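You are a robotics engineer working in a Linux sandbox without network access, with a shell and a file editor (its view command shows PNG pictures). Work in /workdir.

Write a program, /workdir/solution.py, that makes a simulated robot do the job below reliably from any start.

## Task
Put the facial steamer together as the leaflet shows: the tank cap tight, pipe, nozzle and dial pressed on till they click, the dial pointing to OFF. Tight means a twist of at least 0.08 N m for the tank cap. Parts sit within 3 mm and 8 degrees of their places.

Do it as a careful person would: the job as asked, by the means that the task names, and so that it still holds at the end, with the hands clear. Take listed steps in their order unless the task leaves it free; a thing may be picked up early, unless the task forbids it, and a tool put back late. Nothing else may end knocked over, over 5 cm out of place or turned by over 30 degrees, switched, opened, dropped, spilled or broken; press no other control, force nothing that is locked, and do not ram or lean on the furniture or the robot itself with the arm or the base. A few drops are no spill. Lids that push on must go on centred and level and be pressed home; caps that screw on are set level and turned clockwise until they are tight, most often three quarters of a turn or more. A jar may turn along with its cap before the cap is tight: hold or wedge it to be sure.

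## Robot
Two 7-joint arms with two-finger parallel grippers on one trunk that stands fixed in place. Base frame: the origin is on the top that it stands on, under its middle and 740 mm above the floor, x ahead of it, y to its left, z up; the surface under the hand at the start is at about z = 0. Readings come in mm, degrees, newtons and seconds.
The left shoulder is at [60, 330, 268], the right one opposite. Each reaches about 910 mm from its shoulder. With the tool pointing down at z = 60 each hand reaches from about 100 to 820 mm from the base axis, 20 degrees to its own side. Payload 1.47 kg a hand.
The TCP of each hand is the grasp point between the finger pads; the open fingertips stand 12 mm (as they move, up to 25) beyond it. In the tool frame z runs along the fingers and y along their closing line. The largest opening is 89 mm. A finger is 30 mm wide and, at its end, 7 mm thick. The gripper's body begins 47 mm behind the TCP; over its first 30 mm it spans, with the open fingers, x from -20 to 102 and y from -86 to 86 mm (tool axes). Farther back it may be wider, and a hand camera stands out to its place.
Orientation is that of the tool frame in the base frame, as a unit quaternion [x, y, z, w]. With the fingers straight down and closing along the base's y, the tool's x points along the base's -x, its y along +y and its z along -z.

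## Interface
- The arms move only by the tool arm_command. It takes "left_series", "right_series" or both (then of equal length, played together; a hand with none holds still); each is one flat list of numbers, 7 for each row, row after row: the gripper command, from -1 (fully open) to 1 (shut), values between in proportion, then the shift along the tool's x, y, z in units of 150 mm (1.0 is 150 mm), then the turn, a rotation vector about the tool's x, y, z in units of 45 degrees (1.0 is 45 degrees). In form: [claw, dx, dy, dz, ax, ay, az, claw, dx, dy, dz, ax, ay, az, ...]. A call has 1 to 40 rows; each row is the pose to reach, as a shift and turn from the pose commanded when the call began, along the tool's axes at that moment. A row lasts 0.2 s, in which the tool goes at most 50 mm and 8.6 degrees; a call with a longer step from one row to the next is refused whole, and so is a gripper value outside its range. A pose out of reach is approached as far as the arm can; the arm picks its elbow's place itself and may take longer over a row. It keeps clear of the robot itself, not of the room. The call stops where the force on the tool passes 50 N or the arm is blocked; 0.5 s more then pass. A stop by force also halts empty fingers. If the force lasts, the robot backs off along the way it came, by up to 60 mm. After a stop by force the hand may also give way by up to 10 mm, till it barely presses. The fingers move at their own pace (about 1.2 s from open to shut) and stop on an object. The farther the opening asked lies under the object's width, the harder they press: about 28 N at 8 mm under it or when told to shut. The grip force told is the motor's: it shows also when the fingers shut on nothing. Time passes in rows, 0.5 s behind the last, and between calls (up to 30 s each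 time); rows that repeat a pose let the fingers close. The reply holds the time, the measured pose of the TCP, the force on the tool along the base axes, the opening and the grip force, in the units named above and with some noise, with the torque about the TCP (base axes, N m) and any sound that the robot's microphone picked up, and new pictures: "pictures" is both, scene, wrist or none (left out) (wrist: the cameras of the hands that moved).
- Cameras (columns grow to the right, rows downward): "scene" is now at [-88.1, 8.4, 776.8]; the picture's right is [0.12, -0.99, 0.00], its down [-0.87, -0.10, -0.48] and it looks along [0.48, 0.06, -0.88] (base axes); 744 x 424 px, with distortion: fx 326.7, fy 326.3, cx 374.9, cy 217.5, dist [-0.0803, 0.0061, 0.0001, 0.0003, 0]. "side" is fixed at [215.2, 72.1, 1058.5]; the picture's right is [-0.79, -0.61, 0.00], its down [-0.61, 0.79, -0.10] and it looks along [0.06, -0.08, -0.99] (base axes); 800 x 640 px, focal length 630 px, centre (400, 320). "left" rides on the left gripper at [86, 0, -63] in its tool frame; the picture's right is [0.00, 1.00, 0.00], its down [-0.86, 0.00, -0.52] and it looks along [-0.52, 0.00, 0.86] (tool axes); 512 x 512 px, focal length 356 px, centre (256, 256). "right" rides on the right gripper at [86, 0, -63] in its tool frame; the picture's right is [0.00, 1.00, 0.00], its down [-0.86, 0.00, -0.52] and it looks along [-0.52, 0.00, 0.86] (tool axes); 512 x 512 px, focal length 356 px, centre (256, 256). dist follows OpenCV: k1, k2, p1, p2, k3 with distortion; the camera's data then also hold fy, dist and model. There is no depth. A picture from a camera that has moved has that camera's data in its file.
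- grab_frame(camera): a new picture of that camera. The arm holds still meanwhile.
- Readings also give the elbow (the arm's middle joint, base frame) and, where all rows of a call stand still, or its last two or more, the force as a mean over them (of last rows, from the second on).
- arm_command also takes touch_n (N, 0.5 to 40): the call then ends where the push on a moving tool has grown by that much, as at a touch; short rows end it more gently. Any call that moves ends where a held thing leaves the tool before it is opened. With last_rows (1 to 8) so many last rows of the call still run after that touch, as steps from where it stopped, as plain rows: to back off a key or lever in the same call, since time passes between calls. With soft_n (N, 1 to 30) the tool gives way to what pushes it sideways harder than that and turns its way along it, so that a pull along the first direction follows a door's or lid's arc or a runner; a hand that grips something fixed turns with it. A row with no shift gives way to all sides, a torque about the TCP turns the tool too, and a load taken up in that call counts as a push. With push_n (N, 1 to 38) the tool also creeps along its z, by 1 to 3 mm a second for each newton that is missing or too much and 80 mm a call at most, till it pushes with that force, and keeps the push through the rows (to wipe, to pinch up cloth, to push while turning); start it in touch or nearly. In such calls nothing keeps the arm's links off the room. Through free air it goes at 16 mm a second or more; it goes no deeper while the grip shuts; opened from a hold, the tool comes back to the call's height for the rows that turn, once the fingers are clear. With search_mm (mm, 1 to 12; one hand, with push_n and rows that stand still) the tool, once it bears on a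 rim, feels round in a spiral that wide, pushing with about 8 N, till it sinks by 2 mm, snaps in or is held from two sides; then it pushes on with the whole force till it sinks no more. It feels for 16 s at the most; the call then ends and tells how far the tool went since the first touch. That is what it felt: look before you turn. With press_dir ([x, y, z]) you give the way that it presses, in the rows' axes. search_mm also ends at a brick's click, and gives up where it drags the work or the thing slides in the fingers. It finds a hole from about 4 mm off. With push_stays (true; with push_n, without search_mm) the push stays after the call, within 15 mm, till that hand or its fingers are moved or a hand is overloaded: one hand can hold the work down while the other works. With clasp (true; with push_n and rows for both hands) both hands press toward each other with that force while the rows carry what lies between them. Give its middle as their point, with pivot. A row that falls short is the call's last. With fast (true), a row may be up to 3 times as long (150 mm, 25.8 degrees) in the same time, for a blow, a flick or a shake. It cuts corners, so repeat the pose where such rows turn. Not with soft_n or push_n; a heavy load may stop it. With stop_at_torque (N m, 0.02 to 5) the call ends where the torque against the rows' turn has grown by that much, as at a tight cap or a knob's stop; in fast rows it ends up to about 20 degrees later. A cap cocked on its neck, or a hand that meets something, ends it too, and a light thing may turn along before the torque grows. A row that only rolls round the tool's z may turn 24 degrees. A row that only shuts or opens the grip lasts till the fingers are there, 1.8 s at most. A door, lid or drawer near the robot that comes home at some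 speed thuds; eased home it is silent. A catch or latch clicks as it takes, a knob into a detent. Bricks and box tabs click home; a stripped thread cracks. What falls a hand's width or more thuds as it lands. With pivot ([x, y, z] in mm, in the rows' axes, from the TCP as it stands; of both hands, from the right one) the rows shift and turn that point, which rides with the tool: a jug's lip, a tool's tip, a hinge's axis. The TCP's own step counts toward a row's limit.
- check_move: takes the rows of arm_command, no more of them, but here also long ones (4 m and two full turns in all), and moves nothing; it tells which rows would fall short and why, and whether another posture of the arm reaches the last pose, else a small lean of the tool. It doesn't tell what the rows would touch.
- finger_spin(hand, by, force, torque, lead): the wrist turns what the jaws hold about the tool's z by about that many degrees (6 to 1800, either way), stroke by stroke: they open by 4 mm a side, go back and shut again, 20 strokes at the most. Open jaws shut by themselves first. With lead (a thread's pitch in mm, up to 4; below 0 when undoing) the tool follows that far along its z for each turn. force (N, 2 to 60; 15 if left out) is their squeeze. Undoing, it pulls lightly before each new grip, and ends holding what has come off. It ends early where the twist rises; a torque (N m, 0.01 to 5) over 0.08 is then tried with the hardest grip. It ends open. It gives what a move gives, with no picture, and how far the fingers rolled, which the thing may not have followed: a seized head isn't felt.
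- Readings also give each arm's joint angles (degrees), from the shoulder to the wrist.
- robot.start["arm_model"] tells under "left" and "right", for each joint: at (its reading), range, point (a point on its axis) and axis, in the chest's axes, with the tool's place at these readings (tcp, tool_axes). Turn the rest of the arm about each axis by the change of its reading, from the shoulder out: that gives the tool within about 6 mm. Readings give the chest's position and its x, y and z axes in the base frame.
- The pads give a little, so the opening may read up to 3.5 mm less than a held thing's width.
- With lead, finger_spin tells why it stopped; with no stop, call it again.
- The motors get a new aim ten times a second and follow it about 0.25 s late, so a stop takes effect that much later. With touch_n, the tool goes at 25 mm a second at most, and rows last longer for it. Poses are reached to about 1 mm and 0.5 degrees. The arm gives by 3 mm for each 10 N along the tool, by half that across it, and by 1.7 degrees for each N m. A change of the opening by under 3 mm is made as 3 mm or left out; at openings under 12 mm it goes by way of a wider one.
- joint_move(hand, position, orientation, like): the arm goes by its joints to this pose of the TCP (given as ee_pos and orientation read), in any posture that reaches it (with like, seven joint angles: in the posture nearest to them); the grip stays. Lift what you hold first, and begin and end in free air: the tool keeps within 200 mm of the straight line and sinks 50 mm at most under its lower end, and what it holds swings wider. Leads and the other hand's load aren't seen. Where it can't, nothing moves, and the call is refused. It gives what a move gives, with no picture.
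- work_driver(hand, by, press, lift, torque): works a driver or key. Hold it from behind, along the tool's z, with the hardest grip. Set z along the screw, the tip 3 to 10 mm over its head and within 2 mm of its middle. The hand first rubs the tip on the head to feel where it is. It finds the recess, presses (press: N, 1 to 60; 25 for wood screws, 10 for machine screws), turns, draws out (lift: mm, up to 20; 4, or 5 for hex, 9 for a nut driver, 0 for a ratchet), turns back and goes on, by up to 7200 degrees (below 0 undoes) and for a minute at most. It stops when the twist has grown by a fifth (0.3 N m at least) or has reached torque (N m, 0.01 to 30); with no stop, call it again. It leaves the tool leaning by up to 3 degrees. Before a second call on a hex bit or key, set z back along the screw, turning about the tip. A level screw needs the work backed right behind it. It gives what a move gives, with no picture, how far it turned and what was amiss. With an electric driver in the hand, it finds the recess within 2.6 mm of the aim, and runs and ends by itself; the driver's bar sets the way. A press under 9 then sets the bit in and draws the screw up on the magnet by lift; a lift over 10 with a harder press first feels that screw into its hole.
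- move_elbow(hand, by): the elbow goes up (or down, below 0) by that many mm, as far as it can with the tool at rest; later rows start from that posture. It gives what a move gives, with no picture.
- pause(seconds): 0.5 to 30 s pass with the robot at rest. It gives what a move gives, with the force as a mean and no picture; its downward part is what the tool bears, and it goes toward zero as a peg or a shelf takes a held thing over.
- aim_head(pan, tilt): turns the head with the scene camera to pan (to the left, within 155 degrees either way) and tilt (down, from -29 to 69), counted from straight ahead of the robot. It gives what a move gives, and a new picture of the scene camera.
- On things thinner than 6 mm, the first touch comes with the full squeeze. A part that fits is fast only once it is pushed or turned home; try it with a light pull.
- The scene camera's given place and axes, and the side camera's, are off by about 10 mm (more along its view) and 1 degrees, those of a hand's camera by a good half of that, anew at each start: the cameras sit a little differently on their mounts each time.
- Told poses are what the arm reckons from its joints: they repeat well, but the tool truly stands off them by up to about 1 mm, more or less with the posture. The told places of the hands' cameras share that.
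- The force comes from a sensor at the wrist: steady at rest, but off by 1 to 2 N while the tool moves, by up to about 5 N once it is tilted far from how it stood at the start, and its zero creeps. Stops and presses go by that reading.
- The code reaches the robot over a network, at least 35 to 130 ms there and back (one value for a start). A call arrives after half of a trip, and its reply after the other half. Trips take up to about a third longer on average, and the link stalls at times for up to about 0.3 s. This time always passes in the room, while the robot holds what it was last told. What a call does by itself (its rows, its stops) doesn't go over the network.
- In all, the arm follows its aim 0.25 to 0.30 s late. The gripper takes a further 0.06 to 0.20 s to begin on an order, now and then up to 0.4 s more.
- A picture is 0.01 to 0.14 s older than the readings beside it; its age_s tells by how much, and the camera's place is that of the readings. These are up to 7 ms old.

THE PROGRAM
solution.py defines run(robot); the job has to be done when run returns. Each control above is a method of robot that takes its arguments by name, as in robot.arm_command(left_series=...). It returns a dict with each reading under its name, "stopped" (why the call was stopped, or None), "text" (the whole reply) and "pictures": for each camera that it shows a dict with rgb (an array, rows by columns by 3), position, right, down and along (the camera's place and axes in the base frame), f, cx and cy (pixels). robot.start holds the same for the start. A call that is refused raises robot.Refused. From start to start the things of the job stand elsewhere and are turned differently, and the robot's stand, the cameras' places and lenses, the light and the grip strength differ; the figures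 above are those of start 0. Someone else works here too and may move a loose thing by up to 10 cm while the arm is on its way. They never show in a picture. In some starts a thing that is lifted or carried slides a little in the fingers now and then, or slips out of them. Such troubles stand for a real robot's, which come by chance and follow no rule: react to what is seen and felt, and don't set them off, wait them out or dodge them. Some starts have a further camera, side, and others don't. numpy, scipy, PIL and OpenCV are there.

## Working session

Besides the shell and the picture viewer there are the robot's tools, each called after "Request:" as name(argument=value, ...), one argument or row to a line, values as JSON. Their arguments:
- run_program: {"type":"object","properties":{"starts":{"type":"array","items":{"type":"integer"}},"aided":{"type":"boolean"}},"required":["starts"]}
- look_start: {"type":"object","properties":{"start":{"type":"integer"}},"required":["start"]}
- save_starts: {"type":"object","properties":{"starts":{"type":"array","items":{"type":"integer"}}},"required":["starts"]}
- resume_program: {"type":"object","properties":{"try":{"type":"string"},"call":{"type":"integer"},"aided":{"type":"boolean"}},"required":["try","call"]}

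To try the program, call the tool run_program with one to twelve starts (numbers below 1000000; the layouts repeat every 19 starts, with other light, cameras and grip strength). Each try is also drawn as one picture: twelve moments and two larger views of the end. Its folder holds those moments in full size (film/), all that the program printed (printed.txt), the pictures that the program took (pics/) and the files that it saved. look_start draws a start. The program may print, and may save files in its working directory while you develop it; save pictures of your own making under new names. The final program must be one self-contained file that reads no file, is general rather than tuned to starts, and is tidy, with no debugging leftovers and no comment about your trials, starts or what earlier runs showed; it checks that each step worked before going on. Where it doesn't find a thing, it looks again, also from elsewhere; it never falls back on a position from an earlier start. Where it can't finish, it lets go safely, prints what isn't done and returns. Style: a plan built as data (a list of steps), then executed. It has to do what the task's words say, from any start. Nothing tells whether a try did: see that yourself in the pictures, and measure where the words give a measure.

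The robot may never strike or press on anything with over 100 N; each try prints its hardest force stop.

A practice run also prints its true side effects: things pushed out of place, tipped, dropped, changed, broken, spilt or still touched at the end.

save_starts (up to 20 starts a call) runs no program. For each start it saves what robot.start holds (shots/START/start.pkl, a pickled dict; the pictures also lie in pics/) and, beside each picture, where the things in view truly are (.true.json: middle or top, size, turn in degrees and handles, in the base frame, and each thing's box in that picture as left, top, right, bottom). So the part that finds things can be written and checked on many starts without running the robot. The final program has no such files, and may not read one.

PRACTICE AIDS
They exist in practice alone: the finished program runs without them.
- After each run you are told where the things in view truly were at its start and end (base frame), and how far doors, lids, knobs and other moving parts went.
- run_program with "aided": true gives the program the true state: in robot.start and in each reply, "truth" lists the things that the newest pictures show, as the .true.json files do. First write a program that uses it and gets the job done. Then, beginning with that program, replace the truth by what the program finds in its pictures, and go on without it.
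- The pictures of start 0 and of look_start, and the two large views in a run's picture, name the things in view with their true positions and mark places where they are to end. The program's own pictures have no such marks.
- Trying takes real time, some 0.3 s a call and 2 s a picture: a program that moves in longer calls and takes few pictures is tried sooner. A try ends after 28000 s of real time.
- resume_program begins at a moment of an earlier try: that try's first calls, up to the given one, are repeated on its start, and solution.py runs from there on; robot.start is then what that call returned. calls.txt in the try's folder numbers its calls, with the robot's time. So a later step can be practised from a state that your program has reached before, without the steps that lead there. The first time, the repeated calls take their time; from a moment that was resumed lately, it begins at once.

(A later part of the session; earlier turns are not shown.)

```bash
cd /workdir && cat src/d_hand.py src/e_bench.py src/f_find.py
```

```text
# ----------------------------------------------------------------------------
# A hand
# ----------------------------------------------------------------------------

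class Trouble(Exception):
    """Something went otherwise than planned."""


POINTING_DOWN = tipped(180)
CAMERA = np.array([86.0, 0.0, -63.0])   # roughly, in the tool frame; enough to aim it
SHOULDER_HEIGHT, WRIST_LENGTH, WRIST_OFFSET = 268.0, 247.0, 76.0
WRIST_LIMIT = 165.0
ROW_SHIFT, ROW_TURN = 40.0, 8.0
GIVE_DOWN, GIVE_ASIDE, BEND = 0.5, 0.3, 0.22  # mm for each newton: along a push, across it, and outward under it


def yaw_of(tool):
    return bearing(tool[:, 1]) - 90.0


@dataclass(eq=False)
class Load:
    """A part in the fingers."""
    part: Thing
    pose: np.ndarray    # in the tool frame
    width: float
    rest: np.ndarray    # how it would be put down


class Hand:
    def __init__(self, robot, side):
        self.robot, self.side = robot, side
        self.outward = 1 if side == "left" else -1
        self.base = np.array([60.0, 330.0 * self.outward, 0.0])
        self.mount = None       # the camera's pose on the wrist
        self.white = 1.0        # the camera's colour cast
        self.calibrated = False
        self.load = None
        self.clicked = False    # whether a click was heard since it last took something
        self.read(robot.start)
        self.aim, self.opening = self.tool, self.width  # as last commanded

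    def read(self, reply):
        side = self.side
        turn = Rotation.from_quat(reply[f"{side}_orientation"]).as_rotvec(degrees=True)
        self.tool = pose(reply[f"{side}_ee_pos"], turn)
        self.elbow = np.array(reply[f"{side}_elbow"], float)
        self.force = np.array(reply.get(f"{side}_mean force", reply[f"{side}_force"]), float)
        self.torque = np.array(reply[f"{side}_ft_torque"], float)
        self.width = reply[f"{side}_width"]
        self.last_joint = reply[f"{side}_joint angles"][-1] * self.outward
        self.stopped = reply.get("stopped")
        self.clicked |= any(line.startswith("heard") and ("snap" in line or "click" in line)
                            for line in reply.get("text", "").splitlines())

    # The shape of the arm

    def polar(self, tool):
        """A pose as bearing and distance from the arm's base, height, wrist angle and lean."""
        offset = tool[:3, 3] - self.base
        lean = turn_of(inverse(spun(yaw_of(tool)) @ POINTING_DOWN) @ tool)
        return np.array([bearing(offset), math.hypot(*offset[:2]), offset[2], self.wrist_angle(tool), *lean])

    def from_polar(self, angle, radius, height, wrist=0.0, *lean):
        spot = self.base + heading(angle) * radius + UP * height
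        return upright(*spot, angle + 180 + wrist) @ POINTING_DOWN @ pose(turn=lean or (0, 0, 0))

    def wrist_angle(self, tool):
        """Zero with the camera on the side away from the arm's base, in the middle of the wrist's range."""
        return wrap(yaw_of(tool) - bearing(tool[:3, 3] - self.base) - 180)

    def facing(self, where):
        """How a thing is turned, counted from the line from the arm's base to it."""
        return bearing(where[:, 0]) - bearing(where[:3, 3] - self.base)

    def stretch(self, tool):
        """How far the wrist is from the shoulder at this pose."""
        x, y, z = apply(inverse(tool), self.base + UP * SHOULDER_HEIGHT)
        return math.hypot(math.hypot(x, y) - WRIST_OFFSET, z + WRIST_LENGTH)

    def limbs(self):
        """The arm as lines, each with the radius that it fills round it."""
        shoulder = self.base + UP * SHOULDER_HEIGHT
        camera, wrist = apply(self.tool, [CAMERA, (0, 0, -WRIST_LENGTH)])
        return [(self.base, shoulder, 70), (shoulder, self.elbow, 80), (self.elbow, wrist, 80),
                (wrist, self.tool[:3, 3], 70), (wrist, camera, 50)]

    def route(self, start, goal, rows=1):
        """Poses on an arc round the arm's base, along which the wrist stays within its range."""
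        first = self.polar(start)
        if start is self.aim:
            first[3] = self.last_joint + wrap(first[3] - self.last_joint)
        change = self.polar(goal) - first
        if abs(wrap(change[3])) < 10:
            change[3] = wrap(change[3])
        length = math.hypot(math.radians(change[0]) * (first[1] + max(change[1], 0)), *change[1:3])
        angle = abs(change[0] + change[3]) + np.linalg.norm(change[4:])
        count = math.ceil(max(length / ROW_SHIFT, angle / ROW_TURN, 1) / rows)
        return [self.from_polar(*(first + change * (k + 1) / count)) for k in range(count)]

    def overlooking(self, point, height, wrist):
        """The pose at this height from which the camera sees a point, clear of the fingers and what they hold."""
        yaw = bearing(point - self.base) + 180 + wrist
        back = (height - CAMERA[2] - point[2]) * (0.2 if self.load else 0.55) - CAMERA[0]
        return upright(*(point - heading(yaw) * back)[:2], height, yaw) @ POINTING_DOWN

    def hang(self):
        """How far the hand or its load may reach below the TCP."""
        if self.load is None:
            return 35.0
        return max(35.0, np.linalg.norm(apply(self.load.pose, self.load.part.skin), axis=1).max())

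    def carried(self):
        """The pose of its load."""
        return self.tool @ self.load.pose

    # Moves

    def series(self, poses):
        claw = float(np.clip(1 - 2 * self.opening / FULL_OPENING, -1, 1))
        steps = [inverse(self.aim) @ where for where in poses]
        return {f"{self.side}_series": [float(value) for step in steps
                                        for value in (claw, *step[:3, 3] / 150, *turn_of(step) / 45)]}

    def path(self, stops, rows=1):
        """Poses along the routes from stop to stop, so many rows apart."""
        return [where for start, goal in zip((self.aim, *stops), stops) for where in self.route(start, goal, rows)]

    def reaches(self, path):
        try:
            return "fall short" not in self.robot.check_move(**self.series(path))["text"]
        except self.robot.Refused:
            return False

    def play(self, poses, **options):
        """Runs rows through these poses, and keeps track of the commanded pose, which the robot does not tell."""
        reply = self.robot.arm_command(**self.series(poses), **options)
        self.read(reply)
        goal = poses[-1]
        if "push_n" in options:
            self.aim = raised(goal, self.tool[2, 3] - GIVE_DOWN * self.force[2] - goal[2, 3])
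        elif goal is not self.aim:
            on_goal = alike(goal, self.tool, 1.5, 1.5) and not self.stopped
            self.aim = shifted(goal, 0.3 * (self.tool - goal)[:3, 3]) if on_goal else self.tool
        if self.load and abs(self.width - self.load.width) > 4:
            name, self.load = self.load.part.name, None
            raise Trouble(f"the {name} left the fingers")
        return reply

    def rest(self, seconds):
        """Waits in free air, and takes the pose that the hand then has for the commanded one."""
        self.read(self.robot.pause(seconds=seconds))
        self.aim = self.tool

    def weigh(self):
        """The upward force on the hand at rest."""
        self.play([self.aim] * 3)
        return self.force[2]

    def move(self, goal, within=3.0):
        for _ in range(3):
            poses = self.route(self.aim, goal) + [goal]
            for first in range(0, len(poses), 20):
                self.play(poses[first:first + 20])
                if self.stopped:
                    raise Trouble(f"the {self.side} hand was stopped on its way")
            if alike(goal, self.tool, within, 1.5):
                return
        if not alike(goal, self.tool, max(within, 3), 2):
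            raise Trouble(f"the {self.side} hand fell short")

    def rise(self, height):
        if self.tool[2, 3] < height - 3:
            self.move(raised(self.tool, height - self.tool[2, 3]), within=12)

    def feel(self, drop, force=4.0, shift=1.5):
        """Goes straight down by at most drop, or up if that is below 0; tells whether a touch ended it."""
        count = int(np.clip(math.ceil(abs(drop) / shift), 1, 40))
        self.play([raised(self.aim, -drop * (k + 1) / count) for k in range(count)], touch_n=force)
        return bool(self.stopped)

    def lower(self, goal, within=3.0):
        """Lines up over a goal, and comes down on it so gently that a thing in the way is felt."""
        drop = max(self.aim[2, 3] - goal[2, 3], 0)
        if not alike(raised(goal, drop), self.tool, 0.7, 0.7):
            self.move(raised(goal, drop))
        if self.feel(self.aim[2, 3] - goal[2, 3], force=7, shift=5) and self.tool[2, 3] > goal[2, 3] + 2:
            raise Trouble(f"the {self.side} hand met something on its way down")
        if not alike(goal, self.tool, within, 1.5):
            self.move(goal, within)

    def set_opening(self, opening):
        self.opening = opening
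        self.play([self.aim] * 3)

    def let_go(self):
        self.load = None
        self.set_opening(min(self.width + FINGER_ROOM, FULL_OPENING))

    def push(self, force, line=None):
        """Presses straight down. The arm bends outward under the load; given a pose, it is kept over that."""
        aside = np.zeros(3)
        if line is not None and self.force[2] > 3:
            outward = heading(bearing(self.tool[:3, 3] - self.base))
            aside = (line - self.tool)[:3, 3] + GIVE_ASIDE * self.force - BEND * (force - self.force[2]) * outward
        poses = [shifted(self.aim, aside * LEVEL * min((k + 1) / 3, 1)) for k in range(7)]
        self.play(poses, push_n=force, press_dir=[float(value) for value in -UP @ self.aim[:3, :3]])

    def look(self):
        picture = self.play([self.aim], pictures="wrist")["pictures"][self.side]
        self.wrist = told_camera(picture)
        self.wrist[:3, 3] = self.tool[:3, 3]
        if self.mount is None:
            self.mount = inverse(self.wrist) @ told_camera(picture)
        own = placed(fingers(self.width), self.tool)
        if self.load:
            own += placed(self.load.part.model, self.carried())
        return View(picture, self.wrist @ self.mount, self.white, own)


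# ----------------------------------------------------------------------------
# The bench: what is known of the things on it, and how the hands get about
# ----------------------------------------------------------------------------

LOOKOUT = 295.0         # the greatest height of the TCP
HEAD_POLE = ((10, 0, 0), (10, 0, 800), 60)
WORKSPACE = ((-500, -750, -1000), (380, 620, 1000))     # the hands stay in it; from where the body first stood
HAND_HULL = skin_of(HAND_BODY + fingers(40), 35.0)


class Bench:
    def __init__(self, robot):
        self.robot = robot
        self.hands = [Hand(robot, side) for side in ("left", "right")]
        self.hand = self.hands[0]   # the one at work; the other is parked
        self.body = None
        self.leaflet = None
        self.workspace = None
        self.trays = []
        self.loose = {}             # part: its pose in the base frame
        self.mounted = {}           # part: its pose in the body's frame
        self.home = set()           # the mounted parts that were felt to be home

    # What stands where

    def assembly(self, parts):
        """The model of these mounted parts, in the body's frame."""
        return [item for part in parts for item in placed(part.model, self.mounted[part])]

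    def scene(self, *without):
        scene = placed(BODY.model + self.assembly(part for part in self.mounted if part not in without), self.body)
        scene += placed(LEAFLET.model, self.leaflet)
        scene += [item for tray in self.trays for item in placed(TRAY_SOLIDS, tray)]
        return scene + [item for part, where in self.loose.items() if part not in without
                        for item in placed(part.model, where)]

    def top(self, parts):
        return max((self.mounted[part][2, 3] + part.height for part in parts), default=0.0)

    def grounded(self, spots):
        """The spots, each at the height of what is under it."""
        for tray in self.trays:
            spots[(np.abs(apply(inverse(tray), spots)[:, :2]) < (118, 88)).all(axis=1), 2] = TRAY_FLOOR
        spots[(np.abs(apply(inverse(self.body), spots)[:, :2]) < (85, 62)).all(axis=1), 2] = DECK
        return spots

    def missing(self):
        held = self.hand.load and self.hand.load.part
        return [part for part in PARTS if part not in (*self.loose, *self.mounted, held)]

    # Getting about

    def leeway(self, tool):
        """How far the hand at work would be from the rest of the robot, the leaflet and the workspace's bounds."""
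        points = apply(tool, HAND_HULL)
        other = self.hands[self.hand is self.hands[0]]
        limbs = [HEAD_POLE, (self.hand.base, self.hand.base + UP * SHOULDER_HEIGHT, 55)]
        limbs += [(start, end, radius + 30) for start, end, radius in other.limbs()]
        (board, where), = placed(LEAFLET.model, self.leaflet)
        return min(board.outside(apply(inverse(where), points)).min() - 25, -self.workspace.outside(points).max(),
                   *(distance(points, start, end) - radius for start, end, radius in limbs))

    def above(self, tool):
        """The pose over this one at which the hand and its load clear all parts."""
        clear = max(TRAY_FLOOR + PIPE.height, self.top(self.mounted) + 8) + 20 + self.hand.hang()
        return raised(tool, max(min(clear, LOOKOUT) - tool[2, 3], 0))

    def can_reach(self, goal):
        """Whether the hand at work gets to a pose by way of the heights."""
        hand = self.hand
        stops = self.above(hand.tool), self.above(goal), goal
        least = min(self.leeway(hand.tool) - 5, 0)
        return all(self.leeway(tool) > least for tool in hand.path(stops)) and hand.reaches(hand.path(stops, 4))

    def fly(self, goal):
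        """Up, across, and no farther down than is clear of all parts."""
        self.hand.rise(self.above(self.hand.tool)[2, 3])
        self.hand.move(self.above(goal))

    def park(self, hand):
        """Takes a hand high up and well to its side of the body, ahead of its own base."""
        aside = 0 if self.body is None else 400 + (self.body[1, 3] - hand.base[1]) * hand.outward
        angle = math.degrees(math.asin(np.clip(aside / 320, 0.05, 0.85)))
        spot = hand.from_polar(angle * hand.outward, 320, LOOKOUT)
        if not alike(spot, hand.tool, 30, 10):
            hand.move(raised(hand.tool, LOOKOUT - hand.tool[2, 3]), within=12)
            hand.opening = 40.0
            hand.move(spot)

    def hands_for(self, *points):
        """Sets each hand to work in turn that sees truly and is near enough to all points, the nearest first."""
        able = [self.hand] if self.hand.load else [hand for hand in self.hands if hand.calibrated]
        ways = {hand: np.array([span(point, hand.base) for point in points]) for hand in able}
        for hand in sorted(able, key=lambda hand: (ways[hand] ** 4).sum()):
< truncated lines 317-336 >
...     options.append(((z - height) / 25 + 8 * hidden + ((angle - wrist) / 50) ** 2, tool))
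            goal = approach.cheapest(options)
            if goal is not None:
                hand.opening = hand.opening if hand.load else 70.0
                self.fly(goal)
                if hand.tool[2, 3] > goal[2, 3] + 5:
                    hand.lower(goal)
                return hand.look()
        return None


class Approach:
    """Rates poses of the hand at work among the things round it."""

    def __init__(self, bench, skin, wrist=0.0, without=()):
        self.bench, self.hand, self.skin, self.wrist = bench, bench.hand, skin, wrist
        self.relief = Relief(bench.scene(*without))
        self.reached = {}

    def cost(self, tool):
        wrist, stretch = self.hand.wrist_angle(tool), self.hand.stretch(tool)
        if abs(wrist) > WRIST_LIMIT or not 100 < stretch < 640:
            return math.inf
        room = self.relief.room(apply(tool, self.skin))
        leeway = room and self.bench.leeway(tool)
        if leeway <= 0:
            return math.inf
        blind = self.relief.room(apply(tool, segment(CAMERA, np.array([40.0, 0, -15]), 4)[0])) < 10
        return (60 / room + 4 * blind + 0.2 * (180 - tilt_of(tool)) + ((wrist - self.wrist) / 80) ** 2
                + (max(50 - leeway, 0) / 25) ** 2 + (max(135 - stretch, 0) / 15) ** 2)

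    def in_reach(self, tool):
        key = tuple(np.round(tool, 2).ravel())
        if key not in self.reached:
            self.reached[key] = self.bench.can_reach(tool)
        return self.reached[key]

    def cheapest(self, options, tries=30):
        """Of poses, each with a cost of its own, the one in reach that costs least in all; None if there is none."""
        rated = [(own + self.cost(tool), tool) for own, tool in options]
        return next((tool for tool in ranked(rated, tries) if self.in_reach(tool)), None)


def ranked(options, count):
    """The cheapest of options that come each behind its cost."""
    return [option for cost, option in sorted(options, key=lambda item: item[0])[:count] if cost < math.inf]


# ----------------------------------------------------------------------------
# Finding the body, and setting the cameras true by it
# ----------------------------------------------------------------------------

ASTRAY = 130.0                          # how far from its last place a thing is looked for first
CLEAR, SURE, LIKELY = 0.75, 0.6, 0.48   # the support that needs no second look, that finds, and that confirms a thing
HEAD_AIMS = ((0, 63), (0, 63), (-30, 63), (30, 63), (0, 45))
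WORK_AREA = (280, -60)
CALIBRATION_VIEWS = (  # the TCP's height, the wrist's angle, and how far to the side of the body the camera looks
    (175, -80, 35), (175, 80, -35), (130, 0, 45), (130, 0, -45))


def best(sightings, support, shown=0.55):
    """The sighting with the most evidence, of those with enough support that show enough of the thing."""
    return max((s for s in sightings if s.support >= support and s.shown >= shown),
               key=lambda s: s.evidence, default=None)


def on_table(where):
    return upright(*where[:2, 3], 0, bearing(where[:, 0]))


def scan_body(bench, view, reach, sweep, lifts=(0,), slack=(8, 8, 1, 0, 0, 5)):
    """The body within reach and sweep of its last pose; where the camera is not yet true it may seem lifted."""
    thing = Thing("assembly", BODY.model + bench.assembly(bench.mounted), 60, BODY.height)
    rests = [rest for lift in lifts for rest in turns(upright(0, 0, lift, bearing(bench.body[:, 0])), sweep, 3, 72)]
    guesses = scan(view, thing, rests, patch(bench.body[:3, 3], reach, BODY.grain), BODY.grain)
    return best([refine([view], thing.model, guess, [], slack, 6) for guess in guesses], SURE, 0.4)


def see_body(bench, view):
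    """Brings the body's pose up to date; tells whether the hand can go on as planned."""
    last = on_table(bench.body)
    found = refine([view], BODY.model + bench.assembly(bench.mounted), last, [], (2, 2, 0.2, 0, 0, 2), 6)
    if found.shown < 0.15:
        return True
    found = best([found], LIKELY, 0) or scan_body(bench, view, 20, 20)
    if found is None:
        refind_body(bench)
        return False
    bench.body = found.pose
    return alike(last, found.pose, 4, 4)


def refind_body(bench):
    for height, wrist in ((230, 0), (LOOKOUT, 0), (LOOKOUT, 80), (LOOKOUT, -80)):
        view = bench.overlook(bench.body[:3, 3] + UP * DECK, height, wrist)
        found = view and scan_body(bench, view, ASTRAY + 20, 120)
        if found:
            bench.body = found.pose
            return
    raise Trouble("the body is not to be seen")


def shot_of_body(bench, height, wrist, aside, reach, sweep):
    """One of the shots that solve_mount takes; None if the hand does not get there or does not see the body."""
    hand = bench.hand
    goals = [hand.overlooking(bench.body[:3, 3] + UP * DECK, height + rise, wrist) @ pose((0, aside, 0))
             for rise in (0, 40) if height + rise <= LOOKOUT]
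    goal = next((goal for goal in goals if bench.leeway(goal) > 0 and hand.reaches(hand.path([goal], 4))), None)
    if goal is None:
        return None
    hand.opening = FULL_OPENING
    hand.move(goal)
    view = hand.look()
    found = scan_body(bench, view, reach, sweep, (-12, 0, 12), (10, 10, 10, 1, 1, 5))
    if found is None:
        return None
    bench.body = on_table(found.pose)
    hand.white = hand.white * colour_cast(view, found.pose)
    return view, hand.wrist, found.pose


def colour_cast(view, body):
    """The colour that the body's white deck has in a view."""
    colour = np.linalg.solve(CHANNELS, view.colour(apply(body, patch((0, 0), 60, 5) + UP * DECK)))
    return colour / colour.mean()


def calibrate(bench, hand):
    """Finds how a hand's camera sits on its wrist, from views of the body all round."""
    bench.use(hand)
    for wrist in (0, 0, 60, -60):
        hand.rise(LOOKOUT)
        shots = [shot_of_body(bench, LOOKOUT, wrist, 0, ASTRAY + 20, 90)]
        if shots[0]:
            shots += [shot_of_body(bench, *view, 30, 16) for view in CALIBRATION_VIEWS]
        shots = [shot for shot in shots if shot]
        if len(shots) >= 4:
            mount, body, support = solve_mount(shots, hand.mount)
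            if support > SURE:
                hand.mount, hand.calibrated, bench.body = mount, True, body
                return


def head_view(bench, pan, tilt):
    picture = bench.robot.aim_head(pan=pan, tilt=tilt)["pictures"]["scene"]
    return View(picture, told_camera(picture))


def find_leaflet(bench):
    """The pose of the leaflet behind the body; if it is not to be seen, as near a one as leaves room to work."""
    behind = bench.body[:3, 3] + (280, 0, 0)
    for tilt in (55, 45):
        view = head_view(bench, bearing(behind), tilt)
        guesses = scan(view, LEAFLET, turns(spun(-90), 70, LEAFLET.grain, 250), patch(behind, 220, 8), LEAFLET.grain)
        found = best([refine([view], LEAFLET.model, guess, [], (20, 20, 0, 0, 0, 10), 6) for guess in guesses], LIKELY)
        if found:
            return found.pose
    return upright(*behind - (60, 0, 0), -90)


def body_guesses(bench):
    """Poses at which the head camera makes out the body, the likeliest of each picture first."""
    spots = patch(WORK_AREA, 420, 5)
    spots = spots[np.abs(spots[:, 0] - WORK_AREA[0]) < 200]
    for pan, tilt in HEAD_AIMS:
        view = head_view(bench, pan, tilt)
        sightings = [refine([view], BODY.model, guess, [], (20, 20, 10, 0, 0, 10))
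                     for guess in scan(view, BODY, turns(ORIGIN, 360, 9, 110), spots, 5)]
        yield from ranked([(-s.support, on_table(s.pose)) for s in sightings if s.support > LIKELY], 2)
        park_both(bench)


def park_both(bench, _=None):
    for hand in bench.hands:
        bench.park(hand)


def find_body(bench, _):
    """Finds the body, and sets the camera of each hand that is near enough to work on it."""
    for guess in body_guesses(bench):
        bench.body, bench.workspace = guess, Box(*guess[:3, 3] + WORKSPACE)
        park_both(bench)
        bench.leaflet = find_leaflet(bench)
        near = [hand for hand in bench.hands if span(guess[:, 3], hand.base) < 510]
        for hand in near:
            calibrate(bench, hand)
        if any(hand.calibrated for hand in near):
            return
    raise Trouble("the body is not to be seen")


# ----------------------------------------------------------------------------
# Finding the loose things
# ----------------------------------------------------------------------------

CROSS = np.array([(0, 0, 0), (3, 0, 0), (-3, 0, 0), (0, 3, 0), (0, -3, 0)])


def scan_tray(bench, view, centre):
    guesses = scan(view, TRAY, turns(ORIGIN, TRAY.period, TRAY.grain, 110), patch(centre, 200, TRAY.grain), TRAY.grain)
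    found = best([refine([view], TRAY.model, guess, placed(BODY.model, bench.body), (20, 20, 0, 0, 0, 10), 6)
                  for guess in guesses if gap(guess, bench.body) > 120], LIKELY)
    if found:
        bench.trays = [tray for tray in bench.trays if gap(tray, found.pose) > 150] + [found.pose]
    return found


def fit_part(bench, views, part, guess):
    """The part's pose near a guess; it has no support where the colour is wrong or another part stands."""
    slack = (5, 5, 3, 6, 6, 15) if lies(guess) else (5, 5, 2 * (len(views) > 1), 0, 0, 20 if part.period else 0)
    found = refine(views, part.model, guess, bench.scene(), slack)
    middle = apply(found.pose, part.middle)
    taken = any(span(middle, apply(where, other.middle)) < 0.7 * (part.radius + other.radius)
                for other, where in bench.loose.items() if other is not part)
    if taken or not any(view.tinted(middle + CROSS, part.tints) for view in views):
        found.support = 0.0
    return found


def scan_part(bench, view, part, centre, reach, falls=()):
    """Sightings of a part within reach of a point, upright or fallen in one of these ways."""
    guesses = []
    for tilt, roll in ((0, 0), *falls):
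        rest = part.resting(tilt, roll)
        step = part.grain * (1.4 if lies(rest) else 1)
        spots = bench.grounded(patch(centre, reach, step))
        middles = spots + apply(rest, part.middle)
        open_to_view = cast(placed(LEAFLET.model, bench.leaflet), view.eye, middles - view.eye)[0] > 1
        spots = spots[open_to_view & view.tinted(middles[:, None] + CROSS, part.tints)]
        rests = turns(rest, 360, step, part.height / 2) if lies(rest) else turns(rest, part.period, step, 24)
        guesses += scan(view, part, rests, spots, step)
    return [fit_part(bench, [view], part, guess) for guess in guesses]


def study(bench, part, guesses):
    """Tries guesses at one place, and their reverses, against views from three sides; tells whether one holds."""
    middle, height = apply(guesses[0], part.middle), max(part.top(guesses[0]) + 60, 150)
    views = [view for wrist in (-80, 0, 80) if (view := bench.overlook(middle, height, wrist))]
    guesses = guesses + [guess @ pose(2 * part.middle, (180, 0, 0)) for guess in guesses]
    found = views and best([fit_part(bench, views, part, guess) for guess in guesses], LIKELY)
    if found:
        note(bench, views[-1], part, fit_part(bench, views, part, found.pose).pose)
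    return bool(found)


def note(bench, view, part, where):
    """Records a loose part's pose. The dial keeps the yaw that it had until its mark is read anew."""
    if part is DIAL and stands(where):
        where = upright(*where[:3, 3], bearing(bench.loose.get(DIAL, where)[:, 0]))
        marked = read_mark(view, where)
        where = where if marked is None else marked
    bench.loose[part] = where


def track(bench, view, part):
    """Brings a loose part's pose up to date; tells whether it is found, or is out of the view's sight."""
    last = bench.loose[part]
    there = fit_part(bench, [view], part, last)
    if there.shown < 0.5 or (not stands(last) and there.support > LIKELY):
        return True
    found = (best([there], SURE, 0) or best(scan_part(bench, view, part, last[:3, 3], ASTRAY), SURE)
             or best([there], LIKELY, 0))
    if found:
        note(bench, view, part, found.pose)
    return found is not None


def track_round(bench, view, part):
    """Tracks a part and its neighbours; tells whether all stand where they stood. Forgets the part if it is gone."""
    known = {other: where for other, where in bench.loose.items() if gap(where, bench.loose[part]) < 200}
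    if part not in [other for other in PARTS if other in known and track(bench, view, other)]:
        del bench.loose[part]
        return False
    stayed = all(alike(where, bench.loose[other], 5, 12 if other is part else 360) for other, where in known.items())
    if not stayed:
        scan_tray(bench, view, bench.loose[part][:3, 3])
    return stayed


def find_parts(bench, _):
    """Looks for a tray on either side of the body and for the parts in them, and then for any part still missing."""
    places = [bench.body[:3, 3] * LEVEL + (0, side * 290, 0) for side in (bench.hand.outward, -bench.hand.outward)]
    for wrist, place in product((0, 80, -80), places):
        view = bench.overlook(place, LOOKOUT, wrist) if bench.missing() else None
        tray = view and scan_tray(bench, view, place)
        view = tray and bench.overlook(tray.pose[:3, 3], 220, wrist)
        for part in bench.missing() if view else ():
            neutral = part.tints <= {"white", "dark"}
            found = best(scan_part(bench, view, part, tray.pose[:3, 3], 140), CLEAR if neutral else SURE)
            if found:
                note(bench, view, part, found.pose)
    for part in bench.missing():
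        hunt(bench, part)


def hunt(bench, part):
    """Looks all over the table for a part that may have fallen, first under the hand."""
    seat, here, tried = SEATS[part], bench.hand.tool[:3, 3] * LEVEL, []
    grid = [bench.body[:3, 3] * LEVEL + (x, y, 0) for x in (-80, 120) for y in range(-460, 461, 230)]
    for wrist, point in product((0, 90, -90), [here] + sorted(grid, key=lambda point: span(point, here))):
        view = bench.overlook(point, LOOKOUT, wrist)
        if view is None:
            continue
        sightings = scan_part(bench, view, part, point, 220, part.falls)
        sightings += [fit_part(bench, [view], part, bench.body @ seat.pose(foot))
                      for foot in np.arange(seat.foot, seat.mouth + 1, 4.0)]
        guesses = ranked([(-s.support, s.pose) for s in sightings if s.support > LIKELY and s.shown > 0.4], 6)
        middles = [apply(guess, part.middle) for guess in guesses]
        for middle in middles:
            if all(span(middle, other) > 20 for other in tried):
                tried.append(middle)
                if study(bench, part, list(compress(guesses, [span(middle, other) < 30 for other in middles]))):
                    return
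    raise Trouble(f"the {part.name} is not to be seen")
```

```bash
cd /workdir && cat src/g_take.py src/h_mount.py src/i_plan.py
```

```text
# ----------------------------------------------------------------------------
# Picking a part up and putting it down
# ----------------------------------------------------------------------------

SQUEEZE = 10.0      # how much narrower than a part the fingers are told to shut
HEAVY = 1.3         # N; no part weighs as much, but the body does
PINCH_LEANS = (0, -15, 15, -30, 30, -37, 37, -45, 45, 53, 60)
TRAY_SPOTS = [(x, y, 0) for x in range(-80, 81, 40) for y in (-45, 0, 45)]


def come_over(bench, part, grip, girth):
    """Brings the open hand close over a loose part; tells whether all round it stands where it was thought to."""
    hand = bench.hand
    hand.opening = girth + FINGER_ROOM
    bench.fly(bench.loose[part] @ grip)
    if track_round(bench, hand.look(), part):
        goal = bench.loose[part] @ grip
        hand.lower(raised(goal, part.top(bench.loose[part]) + 18 - lowest_fingertip(goal, girth)))
        if track_round(bench, hand.look(), part):
            return True
    view = part in bench.loose and bench.overlook(bench.loose[part][:3, 3], 200)
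    if view:
        track_round(bench, view, part)
    return False


def pick(bench, part, grip, girth, rest):
    """Takes a loose part and lifts it a little, unless things round it have moved; tells whether it did."""
    if not come_over(bench, part, grip, girth):
        return False
    hand, where = bench.hand, bench.loose.pop(part)
    unladen = hand.force[2]
    hand.lower(where @ grip)
    hand.set_opening(girth - SQUEEZE)
    if abs(hand.width - girth) > 3:
        hand.let_go()
        raise Trouble(f"the fingers did not close on the {part.name}")
    held = inverse(hand.tool) @ where
    held[1, 3] -= apply(held, part.middle)[1]   # the jaws have centred it
    hand.load, hand.clicked, level = Load(part, held, hand.width, rest), False, hand.aim
    in_seat = span(where[:, 3], apply(bench.body, SEATS[part].spot)) < 5
    if hand.feel(-15, force=10, shift=5) or (in_seat and unladen - hand.weigh() > HEAVY):
        hand.move(level)
        hand.let_go()
        if in_seat:
            bench.mounted[part] = inverse(bench.body) @ where
        raise Trouble(f"the {part.name} sticks fast")
    return True


def landing(bench, part, grip, girth, rest):
    """The tool's pose with which a part in this grip rests on a free spot; None if there is none in reach.

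    A part that has to be aimed is best turned to the arm as it will be on its seat; a lying one, across the arm.
    """
    hand, seat = bench.hand, bench.body @ SEATS[part].pose()
    here = bench.loose.get(part, hand.tool)[:3, 3] * LEVEL
    obstacles = skin_of(bench.scene(part), 12.0)
    obstacles = obstacles[obstacles[:, 2] > TRAY_FLOOR + 3]
    options = []
    for spot in bench.grounded(np.vstack([here, *(apply(tray, TRAY_SPOTS) for tray in bench.trays)])):
        clearance = (np.linalg.norm((obstacles - spot) * LEVEL, axis=1) - 0.3 * obstacles[:, 2]).min()
        for where in (upright(*spot, yaw) @ rest for yaw in range(0, 360, 30)):
            turn = wrap(hand.facing(where) - hand.facing(seat)) if SEATS[part].aimed and stands(where) else 0
            options.append((400 / (max(clearance, 0) + 10) + span(spot, here) / 80 + (turn / 60) ** 2, where @ grip))
    lifted = apply(inverse(rest @ grip) @ raised(rest, 3), part.skin)
    skin = np.vstack([hand_skin(girth + FINGER_ROOM), lifted])
    return Approach(bench, skin, 90 if lies(rest) else 0, [part]).cheapest(options)


def put_down(bench):
    """Sets the load down on a free spot, by touch, and looks how it rests there."""
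    hand, load = bench.hand, bench.hand.load
    goal = landing(bench, load.part, inverse(load.pose), load.width, load.rest)
    if goal is None:
        raise Trouble(f"there is no room to put the {load.part.name} down")
    bench.fly(goal)
    hand.lower(raised(goal, 20))
    hand.feel(24, force=2.5)
    hand.let_go()
    hand.move(hand.tool @ pose((0, 0, -20)))
    bench.loose[load.part] = goal @ load.pose
    if not study(bench, load.part, [goal @ load.pose]):
        del bench.loose[load.part]


def pinches(part, where, goal):
    """Grips across a part as it rests, each with its cost and the rest in which it puts the part down at goal tilt."""
    tilt, up = tilt_of(where), where[2, :3]
    for sign, lean, height, clearance in product((1, -1), PINCH_LEANS, np.linspace(*part.flank, 5), (2, 12)):
        before, after = part.resting(sign * tilt), part.resting(sign * goal)
        grip = pose(UP * height) @ tipped(180 + lean - sign * tilt) @ pose((0, 0, 8 - fingertip(part.width)))
        grip = off_floor(off_floor(grip, part.width, before, clearance), part.width, after, 2)
        if (min(PINCH_LEANS) <= lean + sign * (goal - tilt) <= max(PINCH_LEANS)
                and apply(after @ grip, hand_skin(part.width + FINGER_ROOM))[:, 2].min() > 1):
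            for yaw in [bearing(-sign * up)] if lies(where) else range(0, 360, 30):
                length = purchase(part, spun(yaw) @ grip)
                if length >= 4 and fits(part, spun(yaw) @ grip):
                    yield 30 / length + abs(height / part.height - 0.5), spun(yaw) @ grip, after @ spun(-yaw)


def end_pinches(part, where):
    """Grips from above on the ends of a lying part, in the same form."""
    rest = part.resting(tilt_of(where), 180 - bearing(where[2, :3]))
    for yaw in (90, 270):
        yield 0, inverse(rest) @ upright(0, 0, fingertip(part.height) + 2, yaw) @ POINTING_DOWN, rest


def rearrange(bench, part):
    """Puts a loose part down anew: a quarter turn nearer to upright if that can be done, or else at a handier place."""
    where = bench.loose[part]
    ways = [(part.width, pinches(part, where, tilt_of(where)))]
    if not stands(where):
        ways.insert(0, (part.width, pinches(part, where, 0 if lies(where) else part.falls[0][0])))
    if lies(where) and part.height < 40:
        ways.append((part.height, end_pinches(part, where)))
    for girth, grips in ways:
        grips = list(grips)
        for _ in bench.hands_for(where[:3, 3]):
            taking = Approach(bench, hand_skin(girth + FINGER_ROOM), without=[part])
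            options = [(own + taking.cost(where @ grip), (grip, rest)) for own, grip, rest in grips]
            for grip, rest in ranked(options, 40):
                if taking.in_reach(where @ grip) and landing(bench, part, grip, girth, rest) is not None:
                    if pick(bench, part, grip, girth, rest):
                        put_down(bench)
                    return
    del bench.loose[part]
    raise Trouble(f"no hand can take the {part.name}")


def seat_approach(bench, part):
    seat = SEATS[part]
    return Approach(bench, hand_skin(part.width + FINGER_ROOM), seat.wrist, (part, *seat.onto))


def seated(bench, part, grip):
    """The tool's poses with which a part in this grip is home, each behind its cost."""
    home = bench.body @ SEATS[part].pose()
    if SEATS[part].aimed:
        return [(abs(spin), home @ spun(spin) @ grip) for spin in (0, -2, 2)]
    return [(0, home @ spun(spin) @ grip) for spin in part.yaws]


def choose_grip(bench, part):
    """A grip with which a hand can both take a standing part and set it on its seat; None if there is none."""
    where, seat = bench.loose[part], SEATS[part]
    home = bench.body @ seat.pose()
    for _ in bench.hands_for(where[:3, 3], home[:3, 3], home[:3, 3]):
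        taking = Approach(bench, hand_skin(part.width + FINGER_ROOM), without=[part])
        setting, options = seat_approach(bench, part), []
        for lean in seat.leans:
            grips = [grip for yaw in part.yaws if fits(part, grip := gripping(part, yaw, lean))]
            to_set = [max(setting.cost(home @ spun(spin) @ grip) for spin in ((-6, 0, 6) if seat.aimed else (0,)))
                      for grip in grips]
            options += [((cost if seat.aimed else min(to_set)) + taking.cost(where @ grip), grip)
                        for cost, grip in zip(to_set, grips)]
        for grip in ranked(options, 80):
            if setting.cheapest(seated(bench, part, grip)) is not None and taking.in_reach(where @ grip):
                return grip
    return None


def take(bench, part):
    """Takes a part in a grip with which it can be set on; finds it, stands it up or moves it first if need be."""
    for _ in range(8):
        if bench.hand.load:
            return
        if part not in bench.loose:
            hunt(bench, part)
        grip = choose_grip(bench, part) if stands(bench.loose[part]) else None
        if grip is None:
            rearrange(bench, part)
        elif pick(bench, part, grip, part.width, ORIGIN):
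            return
    raise Trouble(f"the {part.name} cannot be taken as it is needed")


# ----------------------------------------------------------------------------
# Setting a part on and pressing it home
# ----------------------------------------------------------------------------

HOVER = 14.0
FEEL_RADII = (0, 0.4, 0.7, 0.9, 1.1, 1.3, 1.5, 1.7, 1.9)
PRESSES = (6, 13, 20, 26, 32, 38)
AIM_TOLERANCE = 8.0


def see_held(bench, view):
    """Brings the pose of the part in the fingers up to date: it may have slid down between the pads."""
    hand, scene = bench.hand, bench.scene()
    part, where = hand.load.part, hand.carried()
    slides = np.arange(0, 15, 0.75)
    support = [Match(view, part.model, raised(where, -slide), scene, 2.0).support() for slide in slides]
    if max(support) > max(SURE, max(support[:3]) + 0.1):
        where = raised(where, -slides[np.argmax(support)])
    marked = read_mark(view, where) if part is DIAL else None
    hand.load.pose = inverse(hand.tool) @ (where if marked is None else marked)


def see_seat(bench, view, part):
    """The pose of a part's seat, moved to where the parts that it goes on are seen."""
    seat = SEATS[part]
    if seat.onto:
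        found = refine([view], bench.assembly(seat.onto), bench.body, bench.scene(), (1, 1, 0, 0, 0, 0), 3)
        if best([found], SURE, 0.3) and gap(found.pose, bench.body) < 3:
            return found.pose @ seat.pose()
    return bench.body @ seat.pose()


def bring(bench, part):
    """Carries the held part to a little over its seat, in line with it."""
    hand, seat = bench.hand, SEATS[part]
    hover = max(seat.mouth, bench.top(seat.onto)) - seat.foot + HOVER
    for _ in range(4):
        goal = seat_approach(bench, part).cheapest(seated(bench, part, inverse(hand.load.pose)))
        if goal is None:
            raise Trouble(f"the hand cannot set the {part.name} on its seat")
        spin = inverse(bench.body @ seat.pose()) @ goal @ hand.load.pose
        bench.fly(goal)
        if see_body(bench, hand.look()):
            hand.lower(raised(bench.body @ seat.pose() @ spin @ inverse(hand.load.pose), hover))
            view = hand.look()
            see_held(bench, view)
            if see_body(bench, view):
                hand.move(raised(see_seat(bench, view, part) @ spin @ inverse(hand.load.pose), hover - 5), within=1)
                return
    raise Trouble("the body does not stay where it is")


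def foot_height(hand):
    return hand.carried()[2, 3]


def insert(bench, part):
    """Lowers the held part into its seat; where it meets the rim, it is lifted and tried a little to the side."""
    hand, seat, start = bench.hand, SEATS[part], bench.hand.aim
    for k, radius in enumerate(FEEL_RADII):
        if radius:
            hand.move(shifted(start, heading(137.5 * k) * radius + UP * (hand.tool[2, 3] + 3 - start[2, 3])))
        hand.feel(foot_height(hand) - seat.foot + 2, force=3)
        line = hand.tool
        hand.push(6, line)
        if foot_height(hand) < seat.mouth - 0.5:
            hand.push(seat.push, line)
        if foot_height(hand) < seat.mouth - 1.2:
            return
    raise Trouble(f"the {part.name} does not enter its seat")


def leave(bench, part):
    """Lets go of a part on its seat, and lifts the fingers over its top."""
    hand, seat = bench.hand, SEATS[part]
    bench.mounted[part] = seat.pose(max(foot_height(hand), seat.foot))
    hand.let_go()
    hand.move(raised(hand.tool, part.height - part.grip + 18))


def set_on(bench, part):
    """Takes a part and leaves it on its seat, unless it stands there already."""
    if part not in bench.mounted:
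        take(bench, part)
        bring(bench, part)
        insert(bench, part)
        if part is CAP:
            turn_stroke(bench)
        leave(bench, part)


def see_aim(bench, part):
    """How far a mounted part is turned from the way that the body points; None if no view shows it."""
    for wrist in (bench.hand.wrist_angle(bench.hand.tool), 0, 90, -90):
        top = apply(bench.body @ bench.mounted[part], UP * part.height)
        view = bench.overlook(top, min(top[2] + 80, LOOKOUT), wrist)
        if view and see_body(bench, view):
            found = best([refine([view], part.model, bench.body @ bench.mounted[part], bench.scene(),
                                 (1, 1, 1, 3, 3, 15 if part.period else 0))], SURE, 0.6)
            where = found and (read_mark(view, found.pose) if part is DIAL else found.pose)
            if where is not None:
                return wrap(bearing(where[:, 0]) - bearing(bench.body[:, 0]))
    return None


def check_aim(bench, part):
    """Looks whether a mounted part points the right way. One that does not and is not yet fast is loose again."""
    fast = part in bench.home or bench.hand.clicked
    off = see_aim(bench, part)
    if off is None and not fast:
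        del bench.mounted[part]
        raise Trouble(f"the {part.name} is not to be seen on its seat")
    if off is not None and abs(off) > (AIM_TOLERANCE if fast else 0.6 * AIM_TOLERANCE):
        if not fast:
            bench.loose[part] = bench.body @ bench.mounted.pop(part) @ spun(off)
        raise Trouble(f"the {part.name} is turned {abs(off):.0f} degrees from where it should point")


def press_home(bench, part):
    """Feels with the fingertips how high a mounted part stands, and presses it down until it is home."""
    hand, seat = bench.hand, SEATS[part]
    see_body(bench, hand.look())
    tools = [bench.body @ raised(bench.mounted[part], 2) @ pressing(part, yaw, lean)
             for yaw in range(0, 360, 15) for lean in LEANS]
    line = Approach(bench, hand_skin(part.hollow), hand.wrist_angle(hand.tool)).cheapest(
        [(angle_between(tool, hand.tool) / 40, tool) for tool in tools])
    if line is None:
        raise Trouble(f"the hand cannot press on the {part.name}")
    level = line[2, 3] - 2 - (bench.mounted[part][2, 3] - seat.foot)
    hand.opening = part.hollow
    if gap(line, hand.tool) > 25 or angle_between(line, hand.tool) > 12:
        bench.fly(line)
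    hand.set_opening(part.hollow)
    hand.lower(raised(line, 8), within=1)
    if not hand.feel(hand.aim[2, 3] - level + 4):
        del bench.mounted[part]
        raise Trouble(f"the {part.name} is not on its seat")
    for force in PRESSES:
        hand.push(force, line)
        proud = hand.tool[2, 3] - level
        if proud < 1.5 and (hand.clicked or not seat.clicks):
            bench.mounted[part] = seat.pose()
            bench.home.add(part)
            hand.move(raised(hand.tool, 20))
            return
    bench.mounted[part] = seat.pose(seat.foot + max(proud, 0))
    if part is not CAP and not hand.clicked:
        bench.loose[part] = bench.body @ bench.mounted.pop(part)
    raise Trouble(f"the {part.name} does not go home")


# ----------------------------------------------------------------------------
# The tank's cap
# ----------------------------------------------------------------------------

PITCH = 3.0
SCREW_PUSH = 8.0
WEDGE_MOMENT = 0.6  # N m; tips the tank against its well so that it cannot turn along
TIGHT = 0.16        # N m; twice what is asked, as the wrist's reading is noisy


def twist_clockwise(hand, angle, step=20.0):
    count = math.ceil(angle / step)
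    poses = [hand.aim @ spun(angle * (k + 1) / count) for k in range(count)]
    hand.play(poses + poses[-1:] * 2, push_n=SCREW_PUSH)


def turn_stroke(bench):
    """Turns the held cap as far as the wrist goes; tells whether it went down its thread all the way."""
    hand = bench.hand
    angle, before = max(hand.wrist_angle(hand.tool) + STROKE, 20), hand.tool[2, 3]
    while angle > 40 and not (bench.leeway(hand.aim @ spun(angle)) > 0
                              and hand.reaches([hand.aim @ spun(angle * k / 6) for k in range(1, 7)])):
        angle -= 20
    twist_clockwise(hand, angle)
    return before - hand.tool[2, 3] > 0.6 * PITCH * angle / 360


def regrip_cap(bench, wrist):
    """Takes the mounted cap anew, with the wrist turned back; returns the force and torque read before it pushes."""
    hand = bench.hand
    see_body(bench, hand.look())
    cap = bench.body @ bench.mounted[CAP]
    approach = Approach(bench, hand_skin(CAP.width + FINGER_ROOM), wrist, (CAP, TANK))
    goal = approach.cheapest([(0, cap @ gripping(CAP, yaw, 0)) for yaw in CAP.yaws])
    if goal is None:
        raise Trouble("the hand cannot take the cap")
    hand.opening = CAP.width + FINGER_ROOM
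    if gap(goal, hand.tool) > 25:
        bench.fly(goal)
    hand.lower(goal, within=1)
    hand.set_opening(CAP.width - SQUEEZE)
    if abs(hand.width - CAP.width) > 3:
        hand.let_go()
        del bench.mounted[CAP]
        raise Trouble("the cap is not on the tank")
    hand.load = Load(CAP, inverse(hand.tool) @ cap, hand.width, ORIGIN)
    zero = hand.force, hand.torque
    hand.push(SCREW_PUSH)
    return zero


def screw_down(bench, _):
    """Turns the cap, stroke by stroke, until it sinks no more."""
    for _ in range(6):
        if bench.mounted[CAP][2, 3] < SEATS[CAP].foot + 0.3:
            return
        regrip_cap(bench, STROKE)
        sank = turn_stroke(bench)
        leave(bench, CAP)
        if not sank:
            return


def tighten(bench, _):
    """Wedges the tank in its well by tipping it, and turns the cap until the twist is enough."""
    hand = bench.hand
    force, torque = regrip_cap(bench, 90)
    foot = apply(bench.body, SEATS[TANK].pose()[:3, 3])
    axis = heading(bearing(bench.body[:3, 3] - foot) + 90)

    def wedged(angle):
        return pose(foot, axis * angle) @ pose(-foot) @ hand.aim

    def moment():
        return -(hand.torque - torque + np.cross(hand.tool[:3, 3] - foot, hand.force - force) / 1000) @ axis

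    tip = 0
    while tip < 10 and moment() < WEDGE_MOMENT:
        hand.play([wedged(1)] * 4, push_n=SCREW_PUSH)
        tip += 1
    twist = turned = 0
    while twist < TIGHT and turned < 170:
        angle = 9 if twist < 0.09 else 4
        twist_clockwise(hand, angle, 5)
        twist, turned = -(hand.torque - torque) @ hand.tool[:3, 2], turned + angle
    hand.play([wedged(-tip * (k + 1) / 4) for k in range(4)])
    leave(bench, CAP)
    if twist < TIGHT:
        raise Trouble("the cap is not yet tight")


# ----------------------------------------------------------------------------
# The plan
# ----------------------------------------------------------------------------

@dataclass(frozen=True)
class Step:
    aim: str
    part: Thing
    actions: tuple      # each is called with the bench and the part, and raises Trouble if it did not work


PLAN = [
    Step("find the body", BODY, (find_body,)),
    Step("find the parts", TRAY, (find_parts,)),
    Step("put the filter in its seat", FILTER, (set_on, press_home)),
    Step("put the tank over the filter", TANK, (set_on, press_home)),
    Step("screw the cap tight", CAP, (set_on, screw_down, tighten, press_home)),
    Step("click the pipe into its socket", PIPE, (set_on, press_home)),
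    Step("put the basket in the pipe", BASKET, (set_on, press_home)),
    Step("put the wick in the basket", WICK, (set_on, press_home)),
    Step("click the nozzle onto the pipe", NOZZLE, (set_on, check_aim, press_home)),
    Step("click the dial on", DIAL, (set_on, check_aim, press_home)),
    Step("see that the dial points to OFF", DIAL, (check_aim,)),
    Step("take the hands away", BODY, (park_both,)),
]
ATTEMPTS = 5


def back_off(bench, _):
    """After trouble: takes the hand up, waits for anything that fell to come to rest, and puts its load down."""
    hand = bench.hand
    if hand.load and hand.load.part in bench.mounted:
        hand.let_go()
    hand.rise(bench.above(hand.tool)[2, 3])
    hand.rest(3)
    if hand.load:
        put_down(bench)


def let_go_safely(bench, _):
    """Lowers a load for which no place was found until it touches what is under it, and leaves it there."""
    if bench.hand.load:
        bench.hand.feel(bench.hand.tool[2, 3], force=3)
        bench.hand.let_go()


def attempt(bench, step):
    """Runs a step's actions in turn; tells whether they all worked."""
    try:
        for action in step.actions:
            action(bench, step.part)
    except (Trouble, bench.robot.Refused) as trouble:
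        print(f"Trying to {step.aim}: {trouble}.")
        return False
    return True


BACK_OFF = Step("back off", BODY, (back_off,))
GIVE_UP = Step("let go and stand clear", BODY, (let_go_safely, park_both))


def carry_out(bench, step):
    for _ in range(ATTEMPTS):
        if attempt(bench, step):
            return True
        attempt(bench, BACK_OFF)
    return False


def run(robot):
    bench = Bench(robot)
    for number, step in enumerate(PLAN):
        if not carry_out(bench, step):
            attempt(bench, GIVE_UP)
            print("Not done: " + "; ".join(left.aim for left in PLAN[number:]) + ".")
            return
    print("The steamer is put together.")
```

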